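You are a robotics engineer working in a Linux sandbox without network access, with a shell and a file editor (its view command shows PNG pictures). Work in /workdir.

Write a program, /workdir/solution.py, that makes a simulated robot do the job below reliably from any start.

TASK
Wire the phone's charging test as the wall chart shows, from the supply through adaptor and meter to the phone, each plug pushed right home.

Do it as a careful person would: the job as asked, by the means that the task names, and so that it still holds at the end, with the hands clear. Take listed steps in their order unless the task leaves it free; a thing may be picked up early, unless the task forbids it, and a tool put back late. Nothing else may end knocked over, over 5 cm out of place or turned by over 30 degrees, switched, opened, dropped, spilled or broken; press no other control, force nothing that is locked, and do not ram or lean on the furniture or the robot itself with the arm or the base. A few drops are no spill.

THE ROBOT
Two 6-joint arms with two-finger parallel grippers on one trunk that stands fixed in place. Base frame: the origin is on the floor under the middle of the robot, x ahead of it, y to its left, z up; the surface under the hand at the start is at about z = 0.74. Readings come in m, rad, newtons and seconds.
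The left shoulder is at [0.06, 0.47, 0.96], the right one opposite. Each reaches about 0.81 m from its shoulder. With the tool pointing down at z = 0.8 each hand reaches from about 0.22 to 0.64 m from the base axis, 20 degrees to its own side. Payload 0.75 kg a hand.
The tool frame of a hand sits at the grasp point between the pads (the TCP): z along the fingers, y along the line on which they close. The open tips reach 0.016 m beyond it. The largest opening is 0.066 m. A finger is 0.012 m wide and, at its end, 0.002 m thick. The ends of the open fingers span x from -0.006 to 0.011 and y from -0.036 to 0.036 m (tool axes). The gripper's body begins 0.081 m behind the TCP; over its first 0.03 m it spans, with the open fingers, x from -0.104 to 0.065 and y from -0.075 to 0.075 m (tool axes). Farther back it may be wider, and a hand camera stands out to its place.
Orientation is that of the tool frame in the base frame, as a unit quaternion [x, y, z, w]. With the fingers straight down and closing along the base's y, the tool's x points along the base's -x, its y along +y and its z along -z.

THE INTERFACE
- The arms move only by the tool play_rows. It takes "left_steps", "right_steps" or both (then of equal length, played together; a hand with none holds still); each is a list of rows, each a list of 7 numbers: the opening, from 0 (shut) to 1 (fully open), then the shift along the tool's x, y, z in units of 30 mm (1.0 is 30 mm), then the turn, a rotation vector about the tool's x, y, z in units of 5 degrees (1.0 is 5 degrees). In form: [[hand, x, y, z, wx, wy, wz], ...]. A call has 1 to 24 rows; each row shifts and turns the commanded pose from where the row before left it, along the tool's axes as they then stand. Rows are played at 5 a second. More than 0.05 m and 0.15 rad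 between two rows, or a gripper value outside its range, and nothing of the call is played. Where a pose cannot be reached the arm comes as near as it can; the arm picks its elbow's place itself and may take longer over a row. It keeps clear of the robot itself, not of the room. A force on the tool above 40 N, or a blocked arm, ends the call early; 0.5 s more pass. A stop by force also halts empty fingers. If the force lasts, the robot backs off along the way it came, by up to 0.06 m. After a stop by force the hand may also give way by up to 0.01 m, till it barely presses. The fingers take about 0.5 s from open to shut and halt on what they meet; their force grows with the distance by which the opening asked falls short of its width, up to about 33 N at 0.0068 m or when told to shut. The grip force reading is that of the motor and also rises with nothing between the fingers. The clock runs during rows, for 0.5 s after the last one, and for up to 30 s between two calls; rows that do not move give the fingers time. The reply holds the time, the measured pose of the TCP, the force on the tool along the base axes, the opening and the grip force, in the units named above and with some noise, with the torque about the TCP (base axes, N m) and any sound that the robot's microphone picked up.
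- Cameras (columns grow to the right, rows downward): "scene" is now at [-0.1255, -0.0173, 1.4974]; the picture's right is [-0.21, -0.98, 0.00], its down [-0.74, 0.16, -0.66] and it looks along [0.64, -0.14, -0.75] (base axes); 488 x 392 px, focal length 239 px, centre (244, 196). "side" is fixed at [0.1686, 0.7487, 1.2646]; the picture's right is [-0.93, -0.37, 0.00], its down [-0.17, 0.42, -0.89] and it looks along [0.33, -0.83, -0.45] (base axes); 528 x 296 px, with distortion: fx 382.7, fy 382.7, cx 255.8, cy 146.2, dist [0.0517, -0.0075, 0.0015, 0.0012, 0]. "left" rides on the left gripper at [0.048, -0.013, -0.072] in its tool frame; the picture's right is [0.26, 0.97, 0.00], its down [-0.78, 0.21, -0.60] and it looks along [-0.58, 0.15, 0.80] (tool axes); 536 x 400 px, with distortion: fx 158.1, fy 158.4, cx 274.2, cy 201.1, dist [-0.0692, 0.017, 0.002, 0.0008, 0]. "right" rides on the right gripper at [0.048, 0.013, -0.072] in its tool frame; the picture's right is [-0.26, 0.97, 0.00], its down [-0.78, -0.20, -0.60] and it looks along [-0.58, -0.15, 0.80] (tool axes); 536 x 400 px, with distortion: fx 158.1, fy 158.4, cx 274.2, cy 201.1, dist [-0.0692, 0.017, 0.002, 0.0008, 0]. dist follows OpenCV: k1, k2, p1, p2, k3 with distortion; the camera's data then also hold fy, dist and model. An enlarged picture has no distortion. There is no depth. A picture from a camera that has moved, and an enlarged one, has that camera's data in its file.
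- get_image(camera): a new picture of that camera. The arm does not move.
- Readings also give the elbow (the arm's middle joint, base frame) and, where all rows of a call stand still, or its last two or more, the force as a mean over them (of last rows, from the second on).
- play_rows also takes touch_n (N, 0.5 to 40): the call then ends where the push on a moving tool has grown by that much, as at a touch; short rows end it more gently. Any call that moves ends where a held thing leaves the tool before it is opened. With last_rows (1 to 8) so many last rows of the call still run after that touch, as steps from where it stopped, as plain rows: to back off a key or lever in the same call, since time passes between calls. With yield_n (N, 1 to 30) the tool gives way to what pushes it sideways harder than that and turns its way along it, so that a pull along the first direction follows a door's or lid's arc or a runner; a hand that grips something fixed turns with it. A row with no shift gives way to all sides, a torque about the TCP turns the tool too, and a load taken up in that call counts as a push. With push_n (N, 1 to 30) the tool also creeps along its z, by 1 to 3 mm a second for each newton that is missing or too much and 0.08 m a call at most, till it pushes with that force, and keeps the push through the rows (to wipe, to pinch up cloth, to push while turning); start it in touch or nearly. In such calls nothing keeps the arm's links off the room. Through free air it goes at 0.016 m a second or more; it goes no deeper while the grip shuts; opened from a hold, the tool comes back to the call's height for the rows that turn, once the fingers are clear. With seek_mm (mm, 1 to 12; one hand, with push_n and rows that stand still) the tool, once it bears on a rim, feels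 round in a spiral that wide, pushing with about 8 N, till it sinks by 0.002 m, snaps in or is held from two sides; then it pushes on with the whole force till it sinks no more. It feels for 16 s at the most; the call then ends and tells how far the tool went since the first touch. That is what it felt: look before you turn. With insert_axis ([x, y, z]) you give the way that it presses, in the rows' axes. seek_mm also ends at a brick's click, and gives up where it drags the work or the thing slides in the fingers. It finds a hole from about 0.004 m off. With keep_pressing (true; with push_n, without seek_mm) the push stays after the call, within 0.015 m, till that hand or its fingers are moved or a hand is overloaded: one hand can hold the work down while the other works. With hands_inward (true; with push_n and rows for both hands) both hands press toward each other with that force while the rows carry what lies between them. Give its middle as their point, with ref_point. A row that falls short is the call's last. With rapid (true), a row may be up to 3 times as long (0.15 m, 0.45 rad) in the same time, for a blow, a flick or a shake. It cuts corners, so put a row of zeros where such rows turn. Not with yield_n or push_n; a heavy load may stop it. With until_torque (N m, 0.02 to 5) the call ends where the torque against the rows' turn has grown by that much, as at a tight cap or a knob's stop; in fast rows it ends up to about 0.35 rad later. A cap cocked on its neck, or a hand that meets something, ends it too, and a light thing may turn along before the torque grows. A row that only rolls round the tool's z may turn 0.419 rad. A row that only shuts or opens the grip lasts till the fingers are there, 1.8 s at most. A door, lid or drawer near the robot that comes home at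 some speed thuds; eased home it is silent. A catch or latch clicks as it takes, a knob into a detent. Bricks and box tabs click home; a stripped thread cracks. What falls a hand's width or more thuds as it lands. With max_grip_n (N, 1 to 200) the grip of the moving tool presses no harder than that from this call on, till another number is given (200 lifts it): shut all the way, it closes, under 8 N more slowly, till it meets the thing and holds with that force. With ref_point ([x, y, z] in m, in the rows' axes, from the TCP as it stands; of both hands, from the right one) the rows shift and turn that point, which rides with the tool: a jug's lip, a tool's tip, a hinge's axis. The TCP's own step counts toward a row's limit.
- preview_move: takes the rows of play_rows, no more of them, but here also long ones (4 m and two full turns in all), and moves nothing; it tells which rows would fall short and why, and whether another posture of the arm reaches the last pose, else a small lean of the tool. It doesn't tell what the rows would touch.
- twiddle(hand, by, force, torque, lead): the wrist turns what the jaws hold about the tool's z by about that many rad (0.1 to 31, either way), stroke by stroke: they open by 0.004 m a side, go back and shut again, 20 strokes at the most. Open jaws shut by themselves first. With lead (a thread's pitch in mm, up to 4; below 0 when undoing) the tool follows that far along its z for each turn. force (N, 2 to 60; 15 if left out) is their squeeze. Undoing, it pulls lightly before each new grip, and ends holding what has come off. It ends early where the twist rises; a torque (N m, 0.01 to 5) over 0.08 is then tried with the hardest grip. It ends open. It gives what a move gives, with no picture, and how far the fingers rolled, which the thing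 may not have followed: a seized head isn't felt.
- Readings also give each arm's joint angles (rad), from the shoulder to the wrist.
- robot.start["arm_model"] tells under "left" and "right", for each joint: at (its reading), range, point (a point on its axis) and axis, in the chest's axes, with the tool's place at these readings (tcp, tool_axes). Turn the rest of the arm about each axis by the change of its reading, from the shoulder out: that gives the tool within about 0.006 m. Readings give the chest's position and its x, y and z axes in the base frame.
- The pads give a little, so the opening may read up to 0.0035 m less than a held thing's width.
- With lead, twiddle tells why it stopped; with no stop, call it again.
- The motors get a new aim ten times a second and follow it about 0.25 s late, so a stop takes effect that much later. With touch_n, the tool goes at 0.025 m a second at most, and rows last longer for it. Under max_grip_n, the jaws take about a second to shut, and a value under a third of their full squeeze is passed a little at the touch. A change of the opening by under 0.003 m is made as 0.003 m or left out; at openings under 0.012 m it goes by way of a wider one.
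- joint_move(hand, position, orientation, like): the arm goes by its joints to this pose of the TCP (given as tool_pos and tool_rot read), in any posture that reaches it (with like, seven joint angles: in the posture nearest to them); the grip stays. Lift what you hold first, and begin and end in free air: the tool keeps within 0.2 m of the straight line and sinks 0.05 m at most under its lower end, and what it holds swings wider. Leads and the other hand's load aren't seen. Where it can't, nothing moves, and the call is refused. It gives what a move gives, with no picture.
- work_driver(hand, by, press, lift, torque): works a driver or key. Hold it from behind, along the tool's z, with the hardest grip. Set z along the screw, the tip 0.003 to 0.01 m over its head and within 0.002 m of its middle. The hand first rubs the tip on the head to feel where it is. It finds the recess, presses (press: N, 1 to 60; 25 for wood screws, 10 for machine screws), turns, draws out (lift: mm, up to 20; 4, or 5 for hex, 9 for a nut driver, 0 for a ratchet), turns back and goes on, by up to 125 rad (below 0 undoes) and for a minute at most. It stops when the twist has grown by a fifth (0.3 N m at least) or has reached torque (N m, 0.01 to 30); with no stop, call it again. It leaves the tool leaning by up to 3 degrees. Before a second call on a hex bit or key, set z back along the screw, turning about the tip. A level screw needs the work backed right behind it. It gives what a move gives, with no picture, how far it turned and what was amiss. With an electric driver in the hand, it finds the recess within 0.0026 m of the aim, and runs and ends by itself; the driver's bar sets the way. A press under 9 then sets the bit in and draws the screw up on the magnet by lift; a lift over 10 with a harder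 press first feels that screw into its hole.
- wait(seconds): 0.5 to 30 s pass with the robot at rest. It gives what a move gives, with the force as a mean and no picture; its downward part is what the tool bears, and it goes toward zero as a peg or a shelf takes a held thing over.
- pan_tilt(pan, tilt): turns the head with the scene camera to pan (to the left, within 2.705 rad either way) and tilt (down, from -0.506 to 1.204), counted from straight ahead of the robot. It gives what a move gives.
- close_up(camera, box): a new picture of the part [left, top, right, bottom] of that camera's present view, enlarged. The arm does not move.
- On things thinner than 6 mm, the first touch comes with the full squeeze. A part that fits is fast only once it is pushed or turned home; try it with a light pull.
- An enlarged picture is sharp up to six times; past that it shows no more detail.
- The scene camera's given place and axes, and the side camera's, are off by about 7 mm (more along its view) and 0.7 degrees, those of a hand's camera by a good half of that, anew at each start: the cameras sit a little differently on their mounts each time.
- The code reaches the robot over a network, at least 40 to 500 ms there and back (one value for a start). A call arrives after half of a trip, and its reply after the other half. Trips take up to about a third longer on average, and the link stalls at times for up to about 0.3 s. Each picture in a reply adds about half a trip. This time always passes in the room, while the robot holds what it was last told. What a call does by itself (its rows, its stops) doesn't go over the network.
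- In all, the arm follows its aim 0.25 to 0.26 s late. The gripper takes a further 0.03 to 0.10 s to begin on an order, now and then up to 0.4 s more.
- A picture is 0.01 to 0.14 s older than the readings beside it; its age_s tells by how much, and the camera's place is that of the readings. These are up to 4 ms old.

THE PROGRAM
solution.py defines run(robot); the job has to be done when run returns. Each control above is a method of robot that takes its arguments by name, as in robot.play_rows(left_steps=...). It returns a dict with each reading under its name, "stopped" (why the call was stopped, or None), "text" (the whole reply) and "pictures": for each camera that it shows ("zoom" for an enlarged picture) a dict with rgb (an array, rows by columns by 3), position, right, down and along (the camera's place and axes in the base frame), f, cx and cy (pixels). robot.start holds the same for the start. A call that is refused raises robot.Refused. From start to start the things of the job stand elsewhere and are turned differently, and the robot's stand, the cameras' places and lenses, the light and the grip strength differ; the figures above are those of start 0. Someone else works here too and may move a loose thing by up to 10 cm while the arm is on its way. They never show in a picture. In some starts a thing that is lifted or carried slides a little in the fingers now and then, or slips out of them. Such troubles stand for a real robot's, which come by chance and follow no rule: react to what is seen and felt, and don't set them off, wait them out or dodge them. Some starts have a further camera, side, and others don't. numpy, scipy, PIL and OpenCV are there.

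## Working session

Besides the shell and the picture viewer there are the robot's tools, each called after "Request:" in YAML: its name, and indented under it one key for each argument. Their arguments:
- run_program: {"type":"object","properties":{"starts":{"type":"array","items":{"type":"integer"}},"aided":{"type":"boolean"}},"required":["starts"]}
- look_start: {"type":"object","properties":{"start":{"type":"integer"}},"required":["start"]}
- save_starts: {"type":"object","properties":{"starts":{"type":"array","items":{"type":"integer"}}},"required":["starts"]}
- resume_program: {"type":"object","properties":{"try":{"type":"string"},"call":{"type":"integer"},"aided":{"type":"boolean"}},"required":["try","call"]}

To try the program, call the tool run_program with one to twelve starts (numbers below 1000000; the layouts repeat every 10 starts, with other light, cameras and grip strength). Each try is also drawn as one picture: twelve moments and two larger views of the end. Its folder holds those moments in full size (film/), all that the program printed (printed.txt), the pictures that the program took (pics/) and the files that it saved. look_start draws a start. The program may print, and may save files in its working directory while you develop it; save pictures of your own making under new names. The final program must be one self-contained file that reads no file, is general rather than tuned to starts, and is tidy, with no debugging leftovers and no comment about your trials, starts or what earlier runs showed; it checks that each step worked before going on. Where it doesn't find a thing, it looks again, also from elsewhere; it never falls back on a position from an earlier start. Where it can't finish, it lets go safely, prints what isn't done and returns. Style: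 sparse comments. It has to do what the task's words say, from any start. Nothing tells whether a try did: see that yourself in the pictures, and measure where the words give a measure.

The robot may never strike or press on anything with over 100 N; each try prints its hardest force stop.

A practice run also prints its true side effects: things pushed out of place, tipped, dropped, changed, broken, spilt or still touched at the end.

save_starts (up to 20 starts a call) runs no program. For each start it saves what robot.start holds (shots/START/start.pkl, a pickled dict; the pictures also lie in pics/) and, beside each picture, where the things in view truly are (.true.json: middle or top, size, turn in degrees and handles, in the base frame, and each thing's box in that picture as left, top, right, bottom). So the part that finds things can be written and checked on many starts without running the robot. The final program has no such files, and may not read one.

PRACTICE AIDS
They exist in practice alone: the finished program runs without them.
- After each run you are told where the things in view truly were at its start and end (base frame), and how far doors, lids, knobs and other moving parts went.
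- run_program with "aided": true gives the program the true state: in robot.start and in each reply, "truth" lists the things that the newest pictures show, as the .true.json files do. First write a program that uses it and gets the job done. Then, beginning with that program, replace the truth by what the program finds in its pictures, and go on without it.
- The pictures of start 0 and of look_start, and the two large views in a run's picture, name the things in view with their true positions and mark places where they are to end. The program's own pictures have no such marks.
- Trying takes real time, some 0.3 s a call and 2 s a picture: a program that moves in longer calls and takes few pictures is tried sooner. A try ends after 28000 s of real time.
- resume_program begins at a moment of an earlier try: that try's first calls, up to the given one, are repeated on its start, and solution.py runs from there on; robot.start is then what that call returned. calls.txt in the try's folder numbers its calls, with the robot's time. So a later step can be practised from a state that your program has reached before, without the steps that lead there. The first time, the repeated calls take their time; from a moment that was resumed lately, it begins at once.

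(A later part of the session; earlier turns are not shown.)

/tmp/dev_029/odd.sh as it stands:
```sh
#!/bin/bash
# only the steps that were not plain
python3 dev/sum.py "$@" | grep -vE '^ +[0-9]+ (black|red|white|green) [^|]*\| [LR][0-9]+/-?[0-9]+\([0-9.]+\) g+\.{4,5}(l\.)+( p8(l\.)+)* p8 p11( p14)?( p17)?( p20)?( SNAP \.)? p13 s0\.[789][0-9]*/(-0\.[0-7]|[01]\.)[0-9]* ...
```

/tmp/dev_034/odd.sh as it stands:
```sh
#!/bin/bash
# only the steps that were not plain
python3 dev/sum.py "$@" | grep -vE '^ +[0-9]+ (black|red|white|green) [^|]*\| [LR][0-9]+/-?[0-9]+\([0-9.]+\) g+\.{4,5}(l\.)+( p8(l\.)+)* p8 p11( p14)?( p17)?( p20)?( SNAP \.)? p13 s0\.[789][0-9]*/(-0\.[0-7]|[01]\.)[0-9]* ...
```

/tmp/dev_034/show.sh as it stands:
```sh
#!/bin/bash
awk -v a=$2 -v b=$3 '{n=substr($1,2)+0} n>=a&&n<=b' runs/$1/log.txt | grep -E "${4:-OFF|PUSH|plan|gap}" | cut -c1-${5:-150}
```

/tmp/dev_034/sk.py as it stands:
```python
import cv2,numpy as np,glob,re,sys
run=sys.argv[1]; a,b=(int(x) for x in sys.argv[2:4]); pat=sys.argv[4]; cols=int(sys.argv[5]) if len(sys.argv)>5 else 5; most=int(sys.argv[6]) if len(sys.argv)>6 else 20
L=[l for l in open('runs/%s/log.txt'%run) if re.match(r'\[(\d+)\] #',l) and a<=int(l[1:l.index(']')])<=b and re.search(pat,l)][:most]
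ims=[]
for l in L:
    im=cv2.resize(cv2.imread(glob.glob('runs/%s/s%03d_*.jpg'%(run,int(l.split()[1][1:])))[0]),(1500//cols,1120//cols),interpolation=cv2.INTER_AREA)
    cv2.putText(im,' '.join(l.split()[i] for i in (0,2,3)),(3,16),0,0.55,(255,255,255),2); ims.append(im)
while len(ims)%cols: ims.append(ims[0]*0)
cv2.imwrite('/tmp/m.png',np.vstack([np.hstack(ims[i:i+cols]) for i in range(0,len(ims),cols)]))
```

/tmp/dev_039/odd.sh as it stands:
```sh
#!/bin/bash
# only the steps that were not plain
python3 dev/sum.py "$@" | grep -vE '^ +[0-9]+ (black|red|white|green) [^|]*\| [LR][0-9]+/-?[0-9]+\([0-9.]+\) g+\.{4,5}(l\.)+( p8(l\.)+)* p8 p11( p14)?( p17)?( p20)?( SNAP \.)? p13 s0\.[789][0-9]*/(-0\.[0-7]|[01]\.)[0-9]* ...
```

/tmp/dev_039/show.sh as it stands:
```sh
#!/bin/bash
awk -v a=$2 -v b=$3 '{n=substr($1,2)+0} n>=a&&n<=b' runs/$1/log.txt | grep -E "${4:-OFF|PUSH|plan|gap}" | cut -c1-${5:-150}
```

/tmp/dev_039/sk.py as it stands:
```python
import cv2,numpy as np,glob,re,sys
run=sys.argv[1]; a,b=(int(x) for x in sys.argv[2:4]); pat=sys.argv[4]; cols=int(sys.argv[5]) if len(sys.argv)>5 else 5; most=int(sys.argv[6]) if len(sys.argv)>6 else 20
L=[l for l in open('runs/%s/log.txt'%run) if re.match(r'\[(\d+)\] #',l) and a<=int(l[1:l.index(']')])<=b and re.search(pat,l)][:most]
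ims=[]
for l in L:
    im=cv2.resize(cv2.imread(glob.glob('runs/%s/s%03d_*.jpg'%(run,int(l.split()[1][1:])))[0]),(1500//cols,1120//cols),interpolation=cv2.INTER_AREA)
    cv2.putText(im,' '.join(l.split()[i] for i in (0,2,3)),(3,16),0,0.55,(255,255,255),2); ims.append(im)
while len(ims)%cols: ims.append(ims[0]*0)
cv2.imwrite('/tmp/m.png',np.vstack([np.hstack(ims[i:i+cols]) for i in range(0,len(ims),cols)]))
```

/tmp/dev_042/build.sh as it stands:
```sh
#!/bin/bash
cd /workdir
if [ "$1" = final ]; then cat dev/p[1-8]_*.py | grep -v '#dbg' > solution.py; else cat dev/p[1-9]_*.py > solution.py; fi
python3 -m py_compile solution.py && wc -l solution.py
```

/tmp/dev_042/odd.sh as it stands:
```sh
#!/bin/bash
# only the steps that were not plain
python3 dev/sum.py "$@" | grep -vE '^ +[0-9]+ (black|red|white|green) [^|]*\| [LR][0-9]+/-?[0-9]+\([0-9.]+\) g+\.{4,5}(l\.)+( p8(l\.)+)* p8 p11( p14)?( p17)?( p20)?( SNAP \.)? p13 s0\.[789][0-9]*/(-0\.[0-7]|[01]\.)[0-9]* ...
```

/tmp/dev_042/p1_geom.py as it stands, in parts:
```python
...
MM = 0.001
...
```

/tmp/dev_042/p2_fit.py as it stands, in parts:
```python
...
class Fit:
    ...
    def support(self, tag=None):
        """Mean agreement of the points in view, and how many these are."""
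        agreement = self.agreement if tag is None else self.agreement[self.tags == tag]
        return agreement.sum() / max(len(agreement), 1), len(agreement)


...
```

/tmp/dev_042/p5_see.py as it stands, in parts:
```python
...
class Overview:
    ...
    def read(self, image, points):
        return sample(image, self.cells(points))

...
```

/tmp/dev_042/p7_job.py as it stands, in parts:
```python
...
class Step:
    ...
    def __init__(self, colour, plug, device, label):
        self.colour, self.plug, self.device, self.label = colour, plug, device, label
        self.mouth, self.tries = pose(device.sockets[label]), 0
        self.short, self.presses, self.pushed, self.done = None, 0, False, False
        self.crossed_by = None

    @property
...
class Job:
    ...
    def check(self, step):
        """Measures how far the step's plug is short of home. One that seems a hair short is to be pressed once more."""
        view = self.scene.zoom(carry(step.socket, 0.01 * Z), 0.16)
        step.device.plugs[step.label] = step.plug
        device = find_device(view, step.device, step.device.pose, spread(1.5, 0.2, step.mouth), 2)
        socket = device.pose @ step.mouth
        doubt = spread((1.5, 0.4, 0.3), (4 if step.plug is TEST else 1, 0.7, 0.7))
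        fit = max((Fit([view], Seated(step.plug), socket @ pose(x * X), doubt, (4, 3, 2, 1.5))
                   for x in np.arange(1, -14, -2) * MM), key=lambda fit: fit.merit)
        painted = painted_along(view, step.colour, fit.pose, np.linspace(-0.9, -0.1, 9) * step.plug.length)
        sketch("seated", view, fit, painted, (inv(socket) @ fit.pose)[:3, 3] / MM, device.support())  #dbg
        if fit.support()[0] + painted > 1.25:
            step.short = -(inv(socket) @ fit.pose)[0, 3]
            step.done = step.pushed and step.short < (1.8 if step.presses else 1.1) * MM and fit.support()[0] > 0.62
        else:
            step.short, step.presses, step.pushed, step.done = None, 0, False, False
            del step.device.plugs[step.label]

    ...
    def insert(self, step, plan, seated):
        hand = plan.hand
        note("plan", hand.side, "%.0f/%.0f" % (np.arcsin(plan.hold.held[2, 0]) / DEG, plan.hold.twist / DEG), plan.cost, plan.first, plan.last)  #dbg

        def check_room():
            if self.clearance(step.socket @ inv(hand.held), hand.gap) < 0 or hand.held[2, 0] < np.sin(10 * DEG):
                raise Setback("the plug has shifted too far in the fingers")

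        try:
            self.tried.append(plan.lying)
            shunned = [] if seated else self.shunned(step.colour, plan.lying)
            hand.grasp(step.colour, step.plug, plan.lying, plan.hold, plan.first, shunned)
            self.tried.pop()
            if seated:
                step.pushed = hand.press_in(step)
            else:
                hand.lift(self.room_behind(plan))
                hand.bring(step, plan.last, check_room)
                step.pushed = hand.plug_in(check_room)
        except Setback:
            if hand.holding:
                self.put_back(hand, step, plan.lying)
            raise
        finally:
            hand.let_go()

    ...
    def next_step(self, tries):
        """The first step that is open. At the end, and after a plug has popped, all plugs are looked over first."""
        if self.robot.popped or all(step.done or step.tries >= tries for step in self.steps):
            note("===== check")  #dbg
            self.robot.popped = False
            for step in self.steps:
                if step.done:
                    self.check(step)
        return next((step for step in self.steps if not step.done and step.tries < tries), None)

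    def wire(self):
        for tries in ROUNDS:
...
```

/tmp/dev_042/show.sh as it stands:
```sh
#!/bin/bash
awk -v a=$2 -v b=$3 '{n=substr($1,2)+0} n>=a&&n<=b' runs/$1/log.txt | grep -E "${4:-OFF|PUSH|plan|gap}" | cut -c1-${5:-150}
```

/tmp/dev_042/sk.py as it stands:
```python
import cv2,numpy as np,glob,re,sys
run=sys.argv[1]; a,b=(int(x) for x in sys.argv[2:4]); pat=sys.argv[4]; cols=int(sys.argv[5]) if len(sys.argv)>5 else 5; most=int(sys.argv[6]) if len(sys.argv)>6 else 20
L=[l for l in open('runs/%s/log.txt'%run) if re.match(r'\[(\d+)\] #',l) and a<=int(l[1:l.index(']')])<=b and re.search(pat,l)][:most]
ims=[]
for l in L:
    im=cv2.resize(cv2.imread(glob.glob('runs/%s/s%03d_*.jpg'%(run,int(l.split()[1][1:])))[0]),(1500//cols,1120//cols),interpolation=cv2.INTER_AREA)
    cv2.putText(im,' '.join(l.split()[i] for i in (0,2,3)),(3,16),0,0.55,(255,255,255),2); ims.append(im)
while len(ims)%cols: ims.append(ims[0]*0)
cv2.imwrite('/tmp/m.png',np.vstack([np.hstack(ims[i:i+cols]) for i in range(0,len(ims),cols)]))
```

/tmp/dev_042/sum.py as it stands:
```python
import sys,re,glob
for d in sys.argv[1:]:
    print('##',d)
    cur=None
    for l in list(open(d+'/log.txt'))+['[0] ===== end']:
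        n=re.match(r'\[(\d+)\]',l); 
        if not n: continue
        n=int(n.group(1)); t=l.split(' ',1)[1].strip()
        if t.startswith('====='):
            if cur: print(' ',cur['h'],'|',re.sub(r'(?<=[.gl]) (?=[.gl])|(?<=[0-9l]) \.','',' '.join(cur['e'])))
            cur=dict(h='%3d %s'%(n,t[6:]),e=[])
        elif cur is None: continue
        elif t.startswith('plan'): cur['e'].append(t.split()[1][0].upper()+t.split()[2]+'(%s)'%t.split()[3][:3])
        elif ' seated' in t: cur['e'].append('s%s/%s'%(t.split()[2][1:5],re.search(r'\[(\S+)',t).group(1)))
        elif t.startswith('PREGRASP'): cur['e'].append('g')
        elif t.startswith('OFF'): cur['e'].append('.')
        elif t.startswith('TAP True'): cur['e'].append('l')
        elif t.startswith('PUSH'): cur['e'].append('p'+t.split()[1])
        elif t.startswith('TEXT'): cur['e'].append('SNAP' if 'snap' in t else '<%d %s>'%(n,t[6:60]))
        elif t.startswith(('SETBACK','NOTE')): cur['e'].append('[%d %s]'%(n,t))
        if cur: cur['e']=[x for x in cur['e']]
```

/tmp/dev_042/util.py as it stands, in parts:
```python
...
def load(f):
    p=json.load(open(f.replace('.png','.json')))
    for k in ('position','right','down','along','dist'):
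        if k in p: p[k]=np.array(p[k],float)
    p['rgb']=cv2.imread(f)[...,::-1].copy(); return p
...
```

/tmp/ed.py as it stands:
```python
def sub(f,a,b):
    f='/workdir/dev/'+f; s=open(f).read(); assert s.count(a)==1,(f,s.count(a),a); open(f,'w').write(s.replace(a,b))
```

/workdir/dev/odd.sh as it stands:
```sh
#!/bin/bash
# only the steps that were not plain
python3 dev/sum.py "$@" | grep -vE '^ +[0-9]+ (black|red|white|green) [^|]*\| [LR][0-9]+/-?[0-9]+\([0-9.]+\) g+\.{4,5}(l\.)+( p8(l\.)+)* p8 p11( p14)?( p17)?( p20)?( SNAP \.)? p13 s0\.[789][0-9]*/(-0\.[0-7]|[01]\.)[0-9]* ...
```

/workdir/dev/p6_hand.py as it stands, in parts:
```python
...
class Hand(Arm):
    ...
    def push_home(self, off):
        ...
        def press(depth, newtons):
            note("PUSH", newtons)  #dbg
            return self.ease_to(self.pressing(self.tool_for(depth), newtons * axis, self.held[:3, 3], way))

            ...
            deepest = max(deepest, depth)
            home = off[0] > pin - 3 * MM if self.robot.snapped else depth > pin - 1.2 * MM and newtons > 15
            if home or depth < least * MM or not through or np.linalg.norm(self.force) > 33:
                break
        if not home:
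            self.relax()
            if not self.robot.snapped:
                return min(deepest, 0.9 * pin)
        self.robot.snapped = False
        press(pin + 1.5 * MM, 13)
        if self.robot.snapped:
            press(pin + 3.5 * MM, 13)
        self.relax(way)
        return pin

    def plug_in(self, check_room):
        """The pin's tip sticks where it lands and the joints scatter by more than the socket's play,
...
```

Request:
run_program:
  starts: [410,411,412,413,414,415,416,417,418,419,429,421]

```text
start 410: the program ran to its end; ended at 607 s after 362 calls; force stops 0; side effects: none; picture: runs/050_start410/film.png
truly, at the start (base frame, m): black lead middle [0.261, 0.118, 0.744]; black test plug middle [0.349, 0.213, 0.745], turned -56.0 degrees; black test plug middle [0.375, 0.131, 0.745], turned -60.0 degrees; red lead middle [0.298, 0.026, 0.744]; red test plug middle [0.423, 0.025, 0.745], turned -107.0 degrees; red test plug middle [0.391, -0.05, 0.745], turned -112.0 degrees; white lead middle [0.33, -0.081, 0.742]; white wide plug middle [0.448, -0.078, 0.744], turned -108.0 degrees; white narrow plug middle [0.423, -0.153, 0.744], turned -108.0 degrees; green lead middle [0.263, -0.268, 0.742]; green wide plug middle [0.367, -0.212, 0.744], turned -82.0 degrees; green narrow plug middle [0.378, -0.292, 0.744], turned -82.0 degrees
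truly, at the end (base frame, m): black lead middle [0.374, 0.154, 0.773]; black test plug middle [0.469, 0.08, 0.782], turned -90.0 degrees; black test plug middle [0.469, 0.242, 0.782], turned -90.0 degrees; red lead middle [0.381, 0.13, 0.765]; red test plug middle [0.469, 0.033, 0.782], turned -90.0 degrees; red test plug middle [0.469, 0.192, 0.782], turned -90.0 degrees; white lead middle [0.36, -0.077, 0.761]; white wide plug middle [0.467, -0.023, 0.782], turned -90.0 degrees; white narrow plug middle [0.467, -0.137, 0.782], turned -90.0 degrees; green lead middle [0.361, -0.263, 0.761]; green wide plug middle [0.468, -0.198, 0.782], turned -90.0 degrees; green narrow plug middle [0.467, -0.333, 0.782], turned -90.0 degrees
black test plug into supply -: the test plug is not where it was
All eight plugs are home.

start 411: the program ran to its end; ended at 694 s after 355 calls; force stops 0; side effects: none; picture: runs/050_start411/film.png
truly, at the start (base frame, m): black lead middle [0.273, 0.124, 0.743]; black test plug middle [0.392, 0.148, 0.745], turned -98.0 degrees; black test plug middle [0.381, 0.069, 0.745], turned -98.0 degrees; red lead middle [0.361, -0.029, 0.743]; red test plug middle [0.464, 0.036, 0.745], turned -76.0 degrees; red test plug middle [0.483, -0.041, 0.745], turned -76.0 degrees; white lead middle [0.325, -0.245, 0.742]; white wide plug middle [0.424, -0.179, 0.744], turned -76.0 degrees; white narrow plug middle [0.443, -0.257, 0.744], turned -76.0 degrees; green lead middle [0.322, -0.383, 0.742]; green wide plug middle [0.43, -0.335, 0.744], turned -85.0 degrees; green narrow plug middle [0.436, -0.414, 0.744], turned -85.0 degrees
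truly, at the end (base frame, m): black lead middle [0.419, 0.125, 0.785]; black test plug middle [0.519, 0.192, 0.782], turned -90.0 degrees; black test plug middle [0.519, 0.03, 0.782], turned -90.0 degrees; red lead middle [0.411, 0.064, 0.761]; red test plug middle [0.519, 0.142, 0.782], turned -90.0 degrees; red test plug middle [0.519, -0.018, 0.782], turned -90.0 degrees; white lead middle [0.41, -0.127, 0.761]; white wide plug middle [0.518, -0.072, 0.782], turned -90.0 degrees; white narrow plug middle [0.517, -0.187, 0.782], turned -90.0 degrees; green lead middle [0.411, -0.312, 0.761]; green wide plug middle [0.518, -0.247, 0.782], turned -90.0 degrees; green narrow plug middle [0.517, -0.382, 0.782], turned -90.0 degrees
All eight plugs are home.

start 412: the program ran to its end; ended at 659 s after 384 calls; force stops 0; side effects: none; picture: runs/050_start412/film.png
truly, at the start (base frame, m): black lead middle [0.317, 0.26, 0.743]; black test plug middle [0.417, 0.329, 0.745], turned -74.0 degrees; black test plug middle [0.437, 0.252, 0.745], turned -77.0 degrees; red lead middle [0.319, 0.166, 0.744]; red test plug middle [0.441, 0.178, 0.745], turned -102.0 degrees; red test plug middle [0.42, 0.1, 0.745], turned -108.0 degrees; white lead middle [0.371, 0.062, 0.742]; white wide plug middle [0.489, 0.074, 0.744], turned -103.0 degrees; white narrow plug middle [0.468, -0.003, 0.744], turned -104.0 degrees; green lead middle [0.38, -0.149, 0.742]; green wide plug middle [0.486, -0.098, 0.744], turned -84.0 degrees; green narrow plug middle [0.494, -0.177, 0.744], turned -84.0 degrees
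truly, at the end (base frame, m): black lead middle [0.411, 0.313, 0.761]; black test plug middle [0.519, 0.392, 0.782], turned -90.0 degrees; black test plug middle [0.519, 0.229, 0.782], turned -90.0 degrees; red lead middle [0.411, 0.264, 0.762]; red test plug middle [0.519, 0.342, 0.782], turned -90.0 degrees; red test plug middle [0.519, 0.182, 0.782], turned -90.0 degrees; white lead middle [0.41, 0.073, 0.761]; white wide plug middle [0.517, 0.127, 0.782], turned -90.0 degrees; white narrow plug middle [0.517, 0.013, 0.782], turned -90.0 degrees; green lead middle [0.411, -0.113, 0.761]; green wide plug middle [0.518, -0.048, 0.782], turned -90.0 degrees; green narrow plug middle [0.517, -0.183, 0.782], turned -90.0 degrees; pink polishing cloth middle [0.34, 0.656, 0.758], its own corners [[0.343, 0.575, 0.741], [0.279, 0.669, 0.741], [0.308, 0.767, 0.752], [0.385, 0.603, 0.741]], 38% lying open
red test plug into adaptor +: the white cord is in the way
All eight plugs are home.

start 413: the program ran to its end; ended at 841 s after 494 calls; force stops 0; side effects: none; picture: runs/050_start413/film.png
truly, at the start (base frame, m): black lead middle [0.251, 0.127, 0.743]; black test plug middle [0.329, 0.22, 0.745], turned -59.0 degrees; black test plug middle [0.37, 0.151, 0.745], turned -59.0 degrees; red lead middle [0.341, 0.048, 0.744]; red test plug middle [0.443, 0.116, 0.745], turned -75.0 degrees; red test plug middle [0.463, 0.039, 0.745], turned -75.0 degrees; white lead middle [0.27, -0.028, 0.743]; white wide plug middle [0.388, -0.023, 0.745], turned -107.0 degrees; white narrow plug middle [0.364, -0.099, 0.744], turned -108.0 degrees; green lead middle [0.365, -0.315, 0.742]; green wide plug middle [0.473, -0.266, 0.744],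 turned -86.0 degrees; green narrow plug middle [0.478, -0.346, 0.744], turned -86.0 degrees
truly, at the end (base frame, m): black lead middle [0.411, 0.213, 0.761]; black test plug middle [0.519, 0.292, 0.782], turned -90.0 degrees; black test plug middle [0.519, 0.13, 0.782], turned -90.0 degrees; red lead middle [0.411, 0.162, 0.761]; red test plug middle [0.519, 0.242, 0.782], turned -90.0 degrees; red test plug middle [0.519, 0.082, 0.782], turned -90.0 degrees; white lead middle [0.409, -0.03, 0.761]; white wide plug middle [0.517, 0.028, 0.782], turned -90.0 degrees; white narrow plug middle [0.517, -0.088, 0.782], turned -90.0 degrees; green lead middle [0.411, -0.213, 0.761]; green wide plug middle [0.517, -0.148, 0.782], turned -90.0 degrees; green narrow plug middle [0.517, -0.282, 0.782], turned -90.0 degrees
black test plug into adaptor -: the plug does not go home
white wide plug into adaptor OUT: the red cord is in the way
white wide plug into adaptor OUT: the red cord is in the way
All eight plugs are home.

start 414: the program ran to its end; ended at 578 s after 370 calls; force stops 0; side effects: none; picture: runs/050_start414/film.png
truly, at the start (base frame, m): black lead middle [0.281, 0.27, 0.743]; black test plug middle [0.402, 0.275, 0.745], turned -106.0 degrees; black test plug middle [0.38, 0.199, 0.746], turned -106.0 degrees; red lead middle [0.383, 0.18, 0.743]; red test plug middle [0.494, 0.244, 0.745], turned -110.0 degrees; red test plug middle [0.466, 0.168, 0.745], turned -110.0 degrees; white lead middle [0.327, -0.006, 0.742]; white wide plug middle [0.44, -0.042, 0.744], turned -127.0 degrees; white narrow plug middle [0.391, -0.105, 0.744], turned -127.0 degrees; green lead middle [0.326, -0.286, 0.742]; green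 wide plug middle [0.441, -0.256, 0.744], turned -95.0 degrees; green narrow plug middle [0.433, -0.336, 0.744], turned -95.0 degrees
truly, at the end (base frame, m): black lead middle [0.425, 0.177, 0.764]; black test plug middle [0.519, 0.292, 0.782], turned -90.0 degrees; black test plug middle [0.519, 0.129, 0.782], turned -90.0 degrees; red lead middle [0.424, 0.141, 0.76]; red test plug middle [0.519, 0.243, 0.782], turned -90.0 degrees; red test plug middle [0.519, 0.082, 0.782], turned -90.0 degrees; white lead middle [0.41, -0.027, 0.761]; white wide plug middle [0.518, 0.028, 0.782], turned -90.0 degrees; white narrow plug middle [0.517, -0.088, 0.782], turned -90.0 degrees; green lead middle [0.411, -0.212, 0.761]; green wide plug middle [0.518, -0.147, 0.782], turned -90.0 degrees; green narrow plug middle [0.517, -0.282, 0.782], turned -90.0 degrees
black test plug into adaptor -: the red cord is in the way
All eight plugs are home.

start 415: the program ran to its end; ended at 727 s after 381 calls; force stops 0; side effects: none; picture: runs/050_start415/film.png
truly, at the start (base frame, m): black lead middle [0.254, 0.143, 0.743]; black test plug middle [0.375, 0.16, 0.745], turned -101.0 degrees; black test plug middle [0.359, 0.081, 0.745], turned -101.0 degrees; red lead middle [0.343, 0.041, 0.744]; red test plug middle [0.459, 0.067, 0.745], turned -94.0 degrees; red test plug middle [0.453, -0.013, 0.745], turned -94.0 degrees; white lead middle [0.338, -0.167, 0.743]; white wide plug middle [0.414, -0.075, 0.744], turned -60.0 degrees; white narrow plug middle [0.451, -0.145, 0.744], turned -60.0 degrees; green lead middle [0.386, -0.232, 0.743]; green wide plug middle [0.505, -0.232, 0.744], turned -110.0 degrees; green narrow plug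 middle [0.477, -0.307, 0.744], turned -110.0 degrees
truly, at the end (base frame, m): black lead middle [0.411, 0.214, 0.761]; black test plug middle [0.519, 0.292, 0.782], turned -90.0 degrees; black test plug middle [0.519, 0.13, 0.782], turned -90.0 degrees; red lead middle [0.412, 0.167, 0.761]; red test plug middle [0.519, 0.242, 0.782], turned -90.0 degrees; red test plug middle [0.519, 0.083, 0.782], turned -91.0 degrees; white lead middle [0.414, -0.051, 0.76]; white wide plug middle [0.517, 0.027, 0.782], turned -90.0 degrees; white narrow plug middle [0.517, -0.088, 0.782], turned -90.0 degrees; green lead middle [0.421, -0.183, 0.762]; green wide plug middle [0.517, -0.148, 0.782], turned -90.0 degrees; green narrow plug middle [0.517, -0.282, 0.782], turned -90.0 degrees
black test plug into adaptor -: the red cord is in the way
All eight plugs are home.

start 416: the program ran to its end; ended at 528 s after 339 calls; force stops 0; side effects: none; picture: runs/050_start416/film.png
truly, at the start (base frame, m): black lead middle [0.28, 0.224, 0.743]; black test plug middle [0.354, 0.321, 0.745], turned -56.0 degrees; black test plug middle [0.399, 0.254, 0.745], turned -56.0 degrees; red lead middle [0.292, 0.093, 0.743]; red test plug middle [0.363, 0.191, 0.745], turned -54.0 degrees; red test plug middle [0.41, 0.126, 0.745], turned -58.0 degrees; white lead middle [0.296, -0.015, 0.742]; white wide plug middle [0.377, 0.062, 0.744], turned -63.0 degrees; white narrow plug middle [0.415, 0.005, 0.744], turned -67.0 degrees; green lead middle [0.255, -0.158, 0.742]; green wide plug middle [0.372, -0.182, 0.744], turned -122.0 degrees; green narrow plug middle [0.329, -0.25, 0.744], turned -122.0 degrees; purple lens cloth middle [0.493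, 0.54, 0.754], its own corners [[0.519, 0.574, 0.741], [0.48, 0.654, 0.741], [0.355, 0.55, 0.757], [0.472, 0.489, 0.741]], 44% lying open; pink polishing cloth middle [0.289, 0.606, 0.758], its own corners [[0.293, 0.526, 0.741], [0.229, 0.62, 0.741], [0.258, 0.717, 0.752], [0.335, 0.553, 0.741]], 38% lying open
truly, at the end (base frame, m): black lead middle [0.361, 0.263, 0.761]; black test plug middle [0.469, 0.343, 0.782], turned -90.0 degrees; black test plug middle [0.469, 0.18, 0.782], turned -90.0 degrees; red lead middle [0.36, 0.214, 0.762]; red test plug middle [0.469, 0.293, 0.782], turned -90.0 degrees; red test plug middle [0.469, 0.133, 0.782], turned -91.0 degrees; white lead middle [0.36, 0.024, 0.761]; white wide plug middle [0.468, 0.078, 0.782], turned -90.0 degrees; white narrow plug middle [0.467, -0.037, 0.782], turned -90.0 degrees; green lead middle [0.361, -0.162, 0.761]; green wide plug middle [0.468, -0.097, 0.782], turned -90.0 degrees; green narrow plug middle [0.467, -0.232, 0.782], turned -90.0 degrees
All eight plugs are home.

start 417: the program ran to its end; ended at 539 s after 340 calls; force stops 0; side effects: none; picture: runs/050_start417/film.png
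truly, at the start (base frame, m): black lead middle [0.257, 0.297, 0.743]; black test plug middle [0.358, 0.365, 0.745], turned -75.0 degrees; black test plug middle [0.378, 0.288, 0.745], turned -75.0 degrees; red lead middle [0.361, 0.116, 0.743]; red test plug middle [0.467, 0.176, 0.745], turned -79.0 degrees; red test plug middle [0.482, 0.098, 0.745], turned -79.0 degrees; white lead middle [0.281, 0.061, 0.743]; white wide plug middle [0.392, 0.103, 0.745], turned -89.0 degrees; white narrow plug middle [0.393, 0.023, 0.744], turned -89.0 degrees; green lead middle [0.353, -0.055, 0.742]; green wide plug middle [0.472, -0.061, 0.744], turned -113.0 degrees; green narrow plug middle [0.44, -0.134, 0.744], turned -113.0 degrees; purple lens cloth middle [0.543, 0.59, 0.754], its own corners [[0.569, 0.624, 0.741], [0.53, 0.704, 0.741], [0.405, 0.6, 0.757], [0.522, 0.539, 0.741]], 44% lying open; pink polishing cloth middle [0.339, 0.656, 0.758], its own corners [[0.343, 0.576, 0.741], [0.279, 0.67, 0.741], [0.308, 0.767, 0.752], [0.385, 0.603, 0.741]], 38% lying open
truly, at the end (base frame, m): black lead middle [0.411, 0.313, 0.761]; black test plug middle [0.519, 0.393, 0.782], turned -90.0 degrees; black test plug middle [0.519, 0.23, 0.782], turned -90.0 degrees; red lead middle [0.41, 0.262, 0.762]; red test plug middle [0.519, 0.343, 0.782], turned -90.0 degrees; red test plug middle [0.519, 0.183, 0.782], turned -90.0 degrees; white lead middle [0.41, 0.074, 0.762]; white wide plug middle [0.517, 0.128, 0.782], turned -90.0 degrees; white narrow plug middle [0.517, 0.013, 0.782], turned -90.0 degrees; green lead middle [0.411, -0.112, 0.761]; green wide plug middle [0.518, -0.048, 0.782], turned -90.0 degrees; green narrow plug middle [0.517, -0.182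, 0.782], turned -90.0 degrees
All eight plugs are home.

start 418: the program ran to its end; ended at 628 s after 324 calls; force stops 0; side effects: none; picture: runs/050_start418/film.png
truly, at the start (base frame, m): black lead middle [0.255, 0.072, 0.743]; black test plug middle [0.37, 0.113, 0.745], turned -89.0 degrees; black test plug middle [0.371, 0.033, 0.745], turned -89.0 degrees; red lead middle [0.3, -0.11, 0.743]; red test plug middle [0.389, -0.027, 0.745], turned -64.0 degrees; red test plug middle [0.423, -0.102, 0.746], turned -75.0 degrees; white lead middle [0.29, -0.137, 0.743]; white wide plug middle [0.407, -0.165, 0.744], turned -124.0 degrees; white narrow plug middle [0.36, -0.23, 0.744], turned -123.0 degrees; green lead middle [0.389, -0.458, 0.742]; green wide plug middle [0.474, -0.375, 0.744], turned -65.0 degrees; green narrow plug middle [0.507, -0.448, 0.744], turned -65.0 degrees; pink polishing cloth middle [0.34, 0.456, 0.758], its own corners [[0.343, 0.375, 0.741], [0.279, 0.469, 0.741], [0.308, 0.567, 0.752], [0.385, 0.403, 0.741]], 38% lying open; purple lens cloth middle [0.543, 0.39, 0.754], its own corners [[0.569, 0.424, 0.741], [0.53, 0.504, 0.741], [0.405, 0.4, 0.757], [0.523, 0.339, 0.741]], 44% lying open
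truly, at the end (base frame, m): black lead middle [0.411, 0.113, 0.761]; black test plug middle [0.519, 0.193, 0.782], turned -90.0 degrees; black test plug middle [0.519, 0.03, 0.782], turned -90.0 degrees; red lead middle [0.413, 0.051, 0.761]; red test plug middle [0.519, 0.142, 0.782], turned -90.0 degrees; red test plug middle [0.519, -0.017, 0.782], turned -90.0 degrees; white lead middle [0.424, -0.091, 0.763]; white wide plug middle [0.518, -0.073, 0.782], turned -90.0 degrees; white narrow plug middle [0.517, -0.187, 0.782], turned -90.0 degrees; green lead middle [0.411, -0.312, 0.761]; green wide plug middle [0.518, -0.248, 0.782], turned -90.0 degrees; green narrow plug middle [0.517, -0.382, 0.782], turned -90.0 degrees
All eight plugs are home.

start 419: the program ran to its end; ended at 594 s after 339 calls; force stops 0; side effects: none; picture: runs/050_start419/film.png
truly, at the start (base frame, m): black lead middle [0.293, 0.303, 0.743]; black test plug middle [0.387, 0.381, 0.745], turned -70.0 degrees; black test plug middle [0.415, 0.305, 0.745], turned -70.0 degrees; red lead middle [0.335, 0.111, 0.743]; red test plug middle [0.43, 0.188, 0.745], turned -70.0 degrees; red test plug middle [0.457, 0.112, 0.745], turned -70.0 degrees; white lead middle [0.265, -0.002, 0.742]; white wide plug middle [0.375, 0.041, 0.744], turned -89.0 degrees; white narrow plug middle [0.376, -0.039, 0.744], turned -89.0 degrees; green lead middle [0.341, -0.038, 0.743]; green wide plug middle [0.46, -0.034, 0.744], turned -107.0 degrees; green narrow plug middle [0.435, -0.11, 0.744], turned -107.0 degrees
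truly, at the end (base frame, m): black lead middle [0.411, 0.313, 0.761]; black test plug middle [0.519, 0.393, 0.782], turned -90.0 degrees; black test plug middle [0.519, 0.23, 0.782], turned -90.0 degrees; red lead middle [0.411, 0.264, 0.762]; red test plug middle [0.519, 0.342, 0.782], turned -90.0 degrees; red test plug middle [0.519, 0.182, 0.782], turned -90.0 degrees; white lead middle [0.415, 0.046, 0.762]; white wide plug middle [0.518, 0.128, 0.782], turned -90.0 degrees; white narrow plug middle [0.517, 0.013, 0.782], turned -90.0 degrees; green lead middle [0.418, -0.086, 0.764]; green wide plug middle [0.518, -0.048, 0.782], turned -90.0 degrees; green narrow plug middle [0.517, -0.183, 0.782], turned -90.0 degrees
All eight plugs are home.

start 429: the program ran to its end; ended at 544 s after 346 calls; force stops 0; side effects: none; picture: runs/050_start429/film.png
truly, at the start (base frame, m): black lead middle [0.293, 0.303, 0.743]; black test plug middle [0.387, 0.381, 0.745], turned -70.0 degrees; black test plug middle [0.415, 0.305, 0.745], turned -70.0 degrees; red lead middle [0.335, 0.111, 0.743]; red test plug middle [0.43, 0.188, 0.745], turned -70.0 degrees; red test plug middle [0.457, 0.112, 0.745], turned -70.0 degrees; white lead middle [0.265, -0.002, 0.742]; white wide plug middle [0.375, 0.041, 0.744], turned -89.0 degrees; white narrow plug middle [0.376, -0.039, 0.744], turned -89.0 degrees; green lead middle [0.341, -0.038, 0.743]; green wide plug middle [0.46, -0.034, 0.744], turned -107.0 degrees; green narrow plug middle [0.435, -0.11, 0.744], turned -107.0 degrees; purple lens cloth middle [0.543, 0.59, 0.754], its own corners [[0.569, 0.624, 0.741], [0.53, 0.704, 0.741], [0.405, 0.6, 0.757], [0.523, 0.539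, 0.741]], 44% lying open; pink polishing cloth middle [0.34, 0.656, 0.758], its own corners [[0.343, 0.575, 0.741], [0.279, 0.669, 0.741], [0.308, 0.767, 0.752], [0.385, 0.603, 0.741]], 38% lying open
truly, at the end (base frame, m): black lead middle [0.411, 0.313, 0.761]; black test plug middle [0.519, 0.392, 0.782], turned -90.0 degrees; black test plug middle [0.519, 0.229, 0.782], turned -90.0 degrees; red lead middle [0.411, 0.264, 0.762]; red test plug middle [0.519, 0.342, 0.782], turned -90.0 degrees; red test plug middle [0.519, 0.182, 0.782], turned -90.0 degrees; white lead middle [0.414, 0.047, 0.762]; white wide plug middle [0.518, 0.127, 0.782], turned -90.0 degrees; white narrow plug middle [0.517, 0.013, 0.782], turned -90.0 degrees; green lead middle [0.419, -0.085, 0.764]; green wide plug middle [0.518, -0.048, 0.782], turned -90.0 degrees; green narrow plug middle [0.517, -0.182, 0.782], turned -90.0 degrees; pink polishing cloth middle [0.34, 0.656, 0.758], its own corners [[0.343, 0.575, 0.741], [0.279, 0.669, 0.741], [0.308, 0.767, 0.752], [0.385, 0.603, 0.741]], 38% lying open
All eight plugs are home.

start 421: the program ran to its end; ended at 749 s after 434 calls; force stops 0; side effects: none; picture: runs/050_start421/film.png
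truly, at the start (base frame, m): black lead middle [0.273, 0.124, 0.743]; black test plug middle [0.392, 0.148, 0.745], turned -98.0 degrees; black test plug middle [0.381, 0.069, 0.745], turned -98.0 degrees; red lead middle [0.361, -0.029, 0.743]; red test plug middle [0.464, 0.036, 0.745], turned -76.0 degrees; red test plug middle [0.483, -0.041, 0.745], turned -76.0 degrees; white lead middle [0.325, -0.245, 0.742]; white wide plug middle [0.424, -0.179, 0.744], turned -76.0 degrees; white narrow plug middle [0.443, -0.257, 0.744], turned -76.0 degrees; green lead middle [0.322, -0.383, 0.742]; green wide plug middle [0.43, -0.335, 0.744], turned -85.0 degrees; green narrow plug middle [0.436, -0.414, 0.744], turned -85.0 degrees
truly, at the end (base frame, m): black lead middle [0.42, 0.126, 0.784]; black test plug middle [0.519, 0.192, 0.782], turned -90.0 degrees; black test plug middle [0.519, 0.03, 0.782], turned -90.0 degrees; red lead middle [0.411, 0.064, 0.762]; red test plug middle [0.519, 0.142, 0.782], turned -90.0 degrees; red test plug middle [0.519, -0.017, 0.782], turned -90.0 degrees; white lead middle [0.41, -0.126, 0.764]; white wide plug middle [0.517, -0.073, 0.782], turned -90.0 degrees; white narrow plug middle [0.517, -0.187, 0.782], turned -90.0 degrees; green lead middle [0.411, -0.312, 0.761]; green wide plug middle [0.518, -0.247, 0.782], turned -90.0 degrees; green narrow plug middle [0.517, -0.382, 0.782], turned -90.0 degrees
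black test plug into adaptor -: the left arm is stopped: stopped in row 12 (left hand): the held thing left the tool; the commanded pose is now the measured one
white narrow plug into meter IN: the plug has shifted too far in the fingers
All eight plugs are home.
```

```bash
cd /workdir; dev/odd.sh runs/050* | grep -v "in the way\|cord("
```

```text
## runs/050_start410
   16 black test supply - | L35/0(0.3) [26 SETBACK the test plug is not where it was] s0.47/-6.6
## runs/050_start411
  306 green narrow phone IN | R45/0(0.3) gg....l. p8l.l. p8 SNAP . p13 s0.84/0.87
## runs/050_start412
  253 white narrow meter IN | L40/0(1.2) g....l. p8 p11 p14l. p8 p11 p14 SNAP . p13 s0.86/0.090
## runs/050_start413
   57 black test adaptor - | L40/0(0.5) gg....l. p8 p11 p14 p17 SNAP . p13 s0.86/-1.53
  100 black test adaptor - | L35/0(0.1) gg. p8 <120 heard: pop)> [129 SETBACK the plug does not go home] s0.41/2.96
  130 check | s0.92/0.076
  211 red test adaptor + | L40/0(0.4) gg....l. p8 p11 p14 SNAP . p13 s0.89/-0.91
## runs/050_start414
## runs/050_start415
## runs/050_start416
## runs/050_start417
## runs/050_start418
## runs/050_start419
   98 red test supply + | L45/0(0.5) g....l. p8 p11 p14 p17 p20 p23 p13 s0.89/0.528
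## runs/050_start421
   57 black test adaptor - | L40/15(1.0) g <72 stopped in row 12 (left hand): the held thingleft the> [76 SETBACK the left arm is stopped: stopped in row 12 (left hand): the held thingleft the tool; the commanded pose is now the measured one] s0.46/-0.98
  237 white narrow meter IN | R40/0(0.1) g....l. p8l. p8 p11 p14 p17l.l.l.l. p8 p11 p14 [301 SETBACK the plug has shifted too far in the fingers] s0.67/-0.610
## runs/050_start429
  251 green wide meter OUT | R40/30(1.6) gg....l. p8 p11l. p8 p11 p14 SNAP . p13 s0.94/-0.088
```

```bash
cd /workdir; dev/show.sh 050_start413 88 130 'OFF|PUSH|TEXT|TAP|UNCOCK|gap|plan|SETBACK|held|device|seated|sight|PREG|settle' 150; python3 - <<'E'
import pickle,numpy as np
np.set_printoptions(precision=3,suppress=True,linewidth=200)
for m in pickle.load(open('/workdir/runs/050_start413/moves.pkl','rb')):
    if 108<=m['n']<=122: print(m['n'],m['tool_pos'],m['wrist_force'].round(0),m['opening'])
E
python3 dev/sk.py 050_start413 99 130 'sight|held|device|seated' 4 12
```

```text
[89] #50 held (0.872 110) [-0.069 0.000 -0.014] [-0.052 0.075 0.061]
[89] #51 device (0.837 65) [0.35 -0.86 0.40] [0.004 0.045 -0.086] (0.937 6)
[89] OFF [11.2 0.3 -0.5] [0.542 -0.414 -0.393] [-14.6 6.4 1.6]
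[89] PUSH 14
[91] #52 held (0.867 110) [-0.039 0.013 0.002] [-0.014 0.071 -0.009]
[91] #53 device (0.832 65) [-0.47 -0.02 -1.03] [0.011 0.133 -0.084] (0.905 6)
[91] OFF [13.2 0.3 -0.5] [0.701 -0.135 -0.354] [-19.8 6.6 2.1]
[91] PUSH 17
[92] TEXT (heard: snap)
[93] #54 held (0.855 110) [0.042 -0.017 -0.039] [0.009 0.043 0.008]
[93] #55 device (0.828 68) [0.88 -0.17 0.60] [-0.152 0.106 -0.014] (0.919 5)
[93] OFF [17.5 0.2 -0.6] [0.732 -0.356 -0.528] [-19.7 5.8 -0.5]
[93] PUSH 13
[100] #56 seated (0.86 99) 0.977 [-1.53 0.07 0.11] (0.697 295)
[102] plan left 35/0 0.12 [0.80 0.71 1.56 -0.86 0.59 1.61] [0.78 0.74 1.51 -0.83 0.60 1.56]
[106] #57 sight (0.788 129) [3.3 -4.1 3.2] [94.0 -5.4 3.9] []
[109] #58 sight (0.824 127) [-1.2 3.7 -3.4] [84.2 4.5 -4.6] []
[109] PREGRASP [-0.2 -3.2 17.9] [0.3 -6.0 0.3]
[111] #59 sight (0.853 128) [0.22 -0.78 1.43] [84.4 0.5 0.2] []
[111] PREGRASP [-0.5 0.6 12.4] [0.067 -0.162 -0.495]
[112] settle 2.18 [-7.2 7.1 3.0]
[114] gap 9.7 [4.7 -5.4 -0.4]
[115] #60 held (0.702 116) [-3.39 -0.50 0.72] [-0.7 -4.8 -0.2]
[116] #61 held (0.739 121) [-0.598 -0.236 0.263] [1.68 0.21 -0.30]
[116] #62 device (0.793 56) [-2.01 0.69 -2.84] [-6.0 0.5 0.6] (0 0)
[116] OFF [15.8 -1.6 4.3] [6.0 -5.4 -1.1] [4.7 -5.4 -0.4]
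[116] PUSH 8
[118] #63 held (0.755 118) [-0.04 -0.32 1.78] [2.1 -6.8 -1.3]
[118] #64 device (0.638 69) [0.020 0.187 -0.066] [-0.345 0.358 0.081] (0.25 1)
[118] OFF [16.7 -2.0 5.3] [1.5 -7.6 -2.1] [-12.2 0.5 8.4]
[120] TEXT (heard: pop)
[122] settle -0.894 [-4.7 5.6 3.8]
[123] settle -0.629 [-3.9 4.8 4.1]
[124] settle 1.87 [-5.8 5.3 8.4]
[129] SETBACK the plug does not go home
[130] #65 seated (0.413 100) 0.255 [2.96 0.27 0.10] (0.696 295)
108 [0.506 0.129 0.808] [-7.  8.  4.] 0.0267
110 [0.507 0.133 0.805] [-1.  3.  2.] 0.0267
112 [0.51  0.133 0.795] [-7.  7.  3.] 0.0267
113 [0.51  0.132 0.795] [ 1.  1. -2.] 0.0267
114 [0.51  0.133 0.795] [ 5. -5. -0.] 0.0097
117 [0.513 0.134 0.795] [-12.   0.   8.] 0.0097
119 [0.512 0.134 0.796] [ 2. -2. -1.] 0.0097
120 [0.487 0.131 0.795] [  9. -10.  -4.] 0.0097
121 [0.438 0.186 0.792] [ 6. -8. -0.] 0.0097
122 [0.436 0.187 0.767] [-5.  6.  4.] 0.0097
```

View /tmp/m.png

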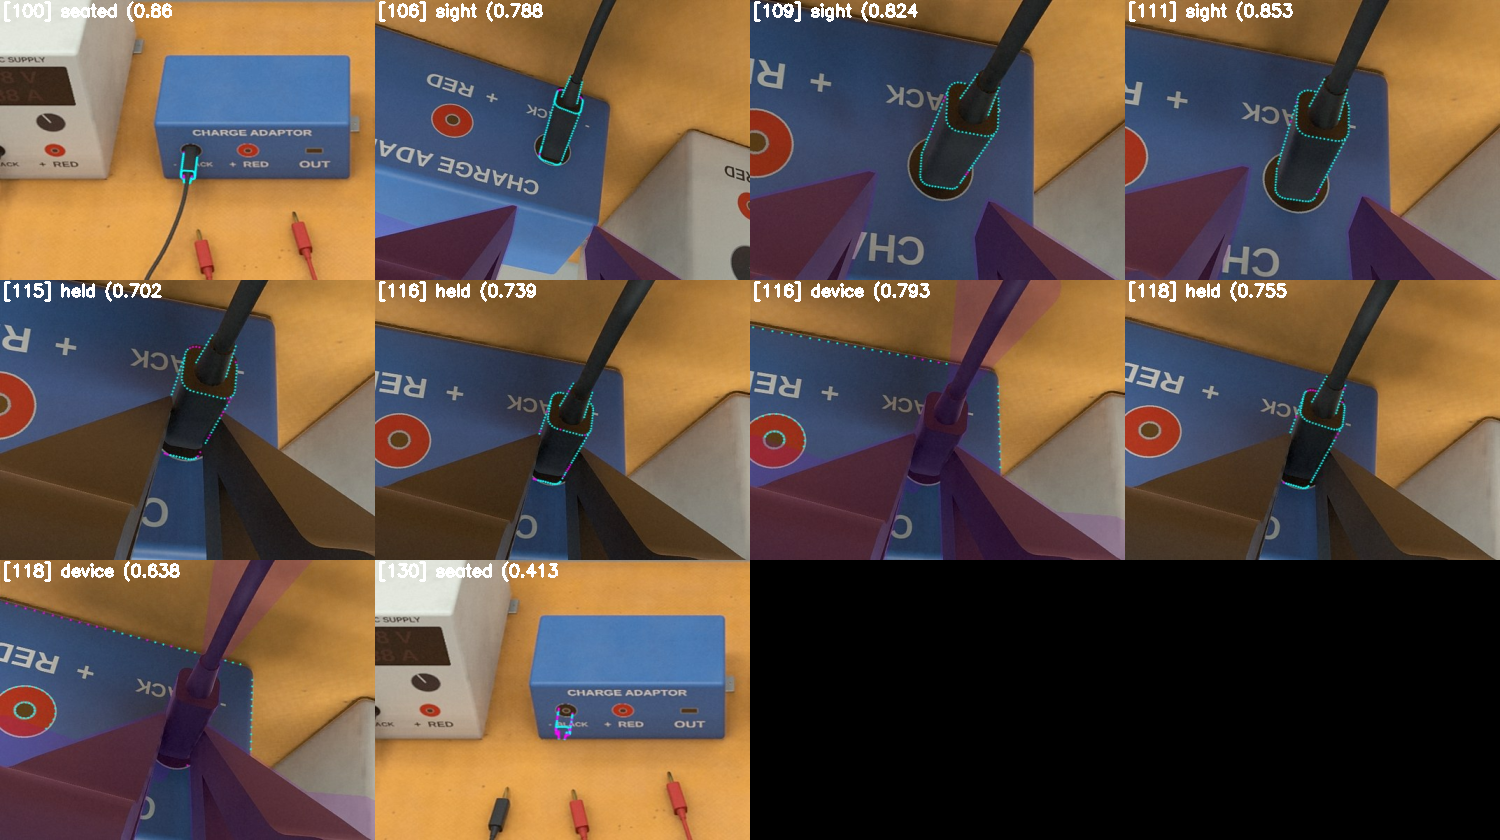

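```bash
cd /workdir; python3 - <<'E'
exec(open('/tmp/ed.py').read())
sub('p6_hand.py',"""        self.robot.snapped = False
        press(pin + 1.5 * MM, 13)
        if self.robot.snapped:
            press(pin + 3.5 * MM, 13)
""","""        snapped = self.robot.snapped
        press(pin + 1.5 * MM, 13)
        if self.robot.snapped and not snapped:
            press(pin + 3.5 * MM, 13)
""")
sub('p7_job.py',"""        self.short, self.presses, self.pushed, self.done = None, 0, False, False
        self.crossed_by = None
""","""        self.short, self.presses, self.pushed, self.done = None, 0, False, False
        self.snapped, self.crossed_by = False, None
""")
sub('p7_job.py','''        """Measures how far the step's plug is short of home. One that seems a hair short is to be pressed once more."""''',
 '''        """Measures how far the step's plug is short of home. One that seems a hair short, and was not heard
        to snap in, is to be pressed once more."""''')
sub('p7_job.py',"""            step.done = step.pushed and step.short < (1.8 if step.presses else 1.1) * MM and fit.support()[0] > 0.62
""","""            leeway = (1.8 if step.snapped or step.presses else 1.1) * MM
            step.done = step.pushed and step.short < leeway and fit.support()[0] > 0.62
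""")
sub('p7_job.py',"""                step.pushed = hand.plug_in(check_room)
""","""                step.pushed = hand.plug_in(check_room)
            step.snapped = self.robot.snapped
""")
sub('p7_job.py',"""            self.robot.popped = False
            for step in self.steps:
                if step.done:
                    self.check(step)
""","""            for step in self.steps:
                step.snapped = step.snapped and not self.robot.popped
                if step.done:
                    self.check(step)
            self.robot.popped = False
""")
E
dev/build.sh; dev/show.sh 050_start421 237 301 'OFF|PUSH|TEXT|TAP|UNCOCK|gap|plan|SETBACK' 110; grep -n "lodges" dev/p3_model.py
```

```text
1918 solution.py
[239] plan right 40/0 0.161 [0.87 0.67 1.93 -1.25 0.80 2.31] [0.74 0.65 1.74 -1.30 0.49 1.74]
[249] gap 11.1 [-0.200 0.700 0.100]
[253] OFF [-41.7 0.1 70.1] [-1.95 -0.97 -0.46] [-5.3 -7.3 3.1]
[256] OFF [-19.9 -3.0 2.3] [-2.27 2.09 -0.25] [-7.4 -5.6 3.8]
[257] TAP False [0.200 0.200]
[258] OFF [-2.78 1.72 -0.74] [0.013 0.307 -0.318] [-6.9 -6.1 4.0]
[259] TAP False [0.200 0.200]
[260] OFF [-2.89 -0.38 -0.09] [-0.172 -0.111 0.042] [-6.6 -6.1 3.6]
[261] TAP True [0.200 0.200]
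[262] OFF [0.94 2.25 -0.59] [0.126 0.647 0.334] [-12.8 -5.8 4.0]
[262] PUSH 8
[264] OFF [0.73 2.28 -0.73] [0.10 -2.18 0.03] [-20.5 -9.5 7.4]
[266] TAP True [0.000 0.200]
[267] OFF [0.91 1.42 0.07] [-0.059 -0.665 0.566] [-14.0 -6.4 3.6]
[267] PUSH 8
[269] OFF [1.17 1.18 -0.10] [-0.18 -3.28 -0.08] [-22.7 -12.9 6.3]
[269] PUSH 11
[271] OFF [1.59 0.93 -0.11] [-0.8 -3.9 0.4] [-25.6 -13.6 6.1]
[271] PUSH 14
[273] OFF [2.68 0.31 -0.00] [-1.9 -3.9 0.5] [-26.7 -13.7 4.5]
[273] PUSH 17
[275] OFF [3.40 0.26 -0.47] [-0.8 -5.6 0.6] [-32.5 -15.7 4.6]
[277] TAP True [0.000 0.200]
[278] OFF [0.8 6.1 1.8] [-0.15 -2.51 -0.04] [-11.4 -7.1 2.1]
[279] TAP True [0.000 0.200]
[280] OFF [0.52 2.97 0.92] [-0.05 -0.91 -0.06] [-12.7 -6.9 1.3]
[281] TAP True [-0.200 0.200]
[282] OFF [0.43 1.98 0.60] [-0.485 -0.407 0.272] [-16.1 -9.9 2.1]
[283] TAP True [-0.200 0.200]
[284] OFF [0.65 1.53 -0.04] [-0.306 -0.276 0.093] [-13.0 -8.1 1.3]
[284] PUSH 8
[286] OFF [0.90 1.18 -0.09] [-0.651 0.067 -0.099] [-24.9 -13.5 7.0]
[286] PUSH 11
[288] OFF [1.03 1.20 -0.18] [-0.93 -1.42 0.27] [-27.5 -11.6 5.9]
[288] PUSH 14
[290] OFF [1.28 1.07 -0.21] [-0.74 -2.24 0.70] [-31.5 -13.8 6.0]
[301] SETBACK the plug has shifted too far in the fingers
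188:        self.pin, self.lodges = pin[0] * MM, max(pin[0] / 2, 5) * MM
```

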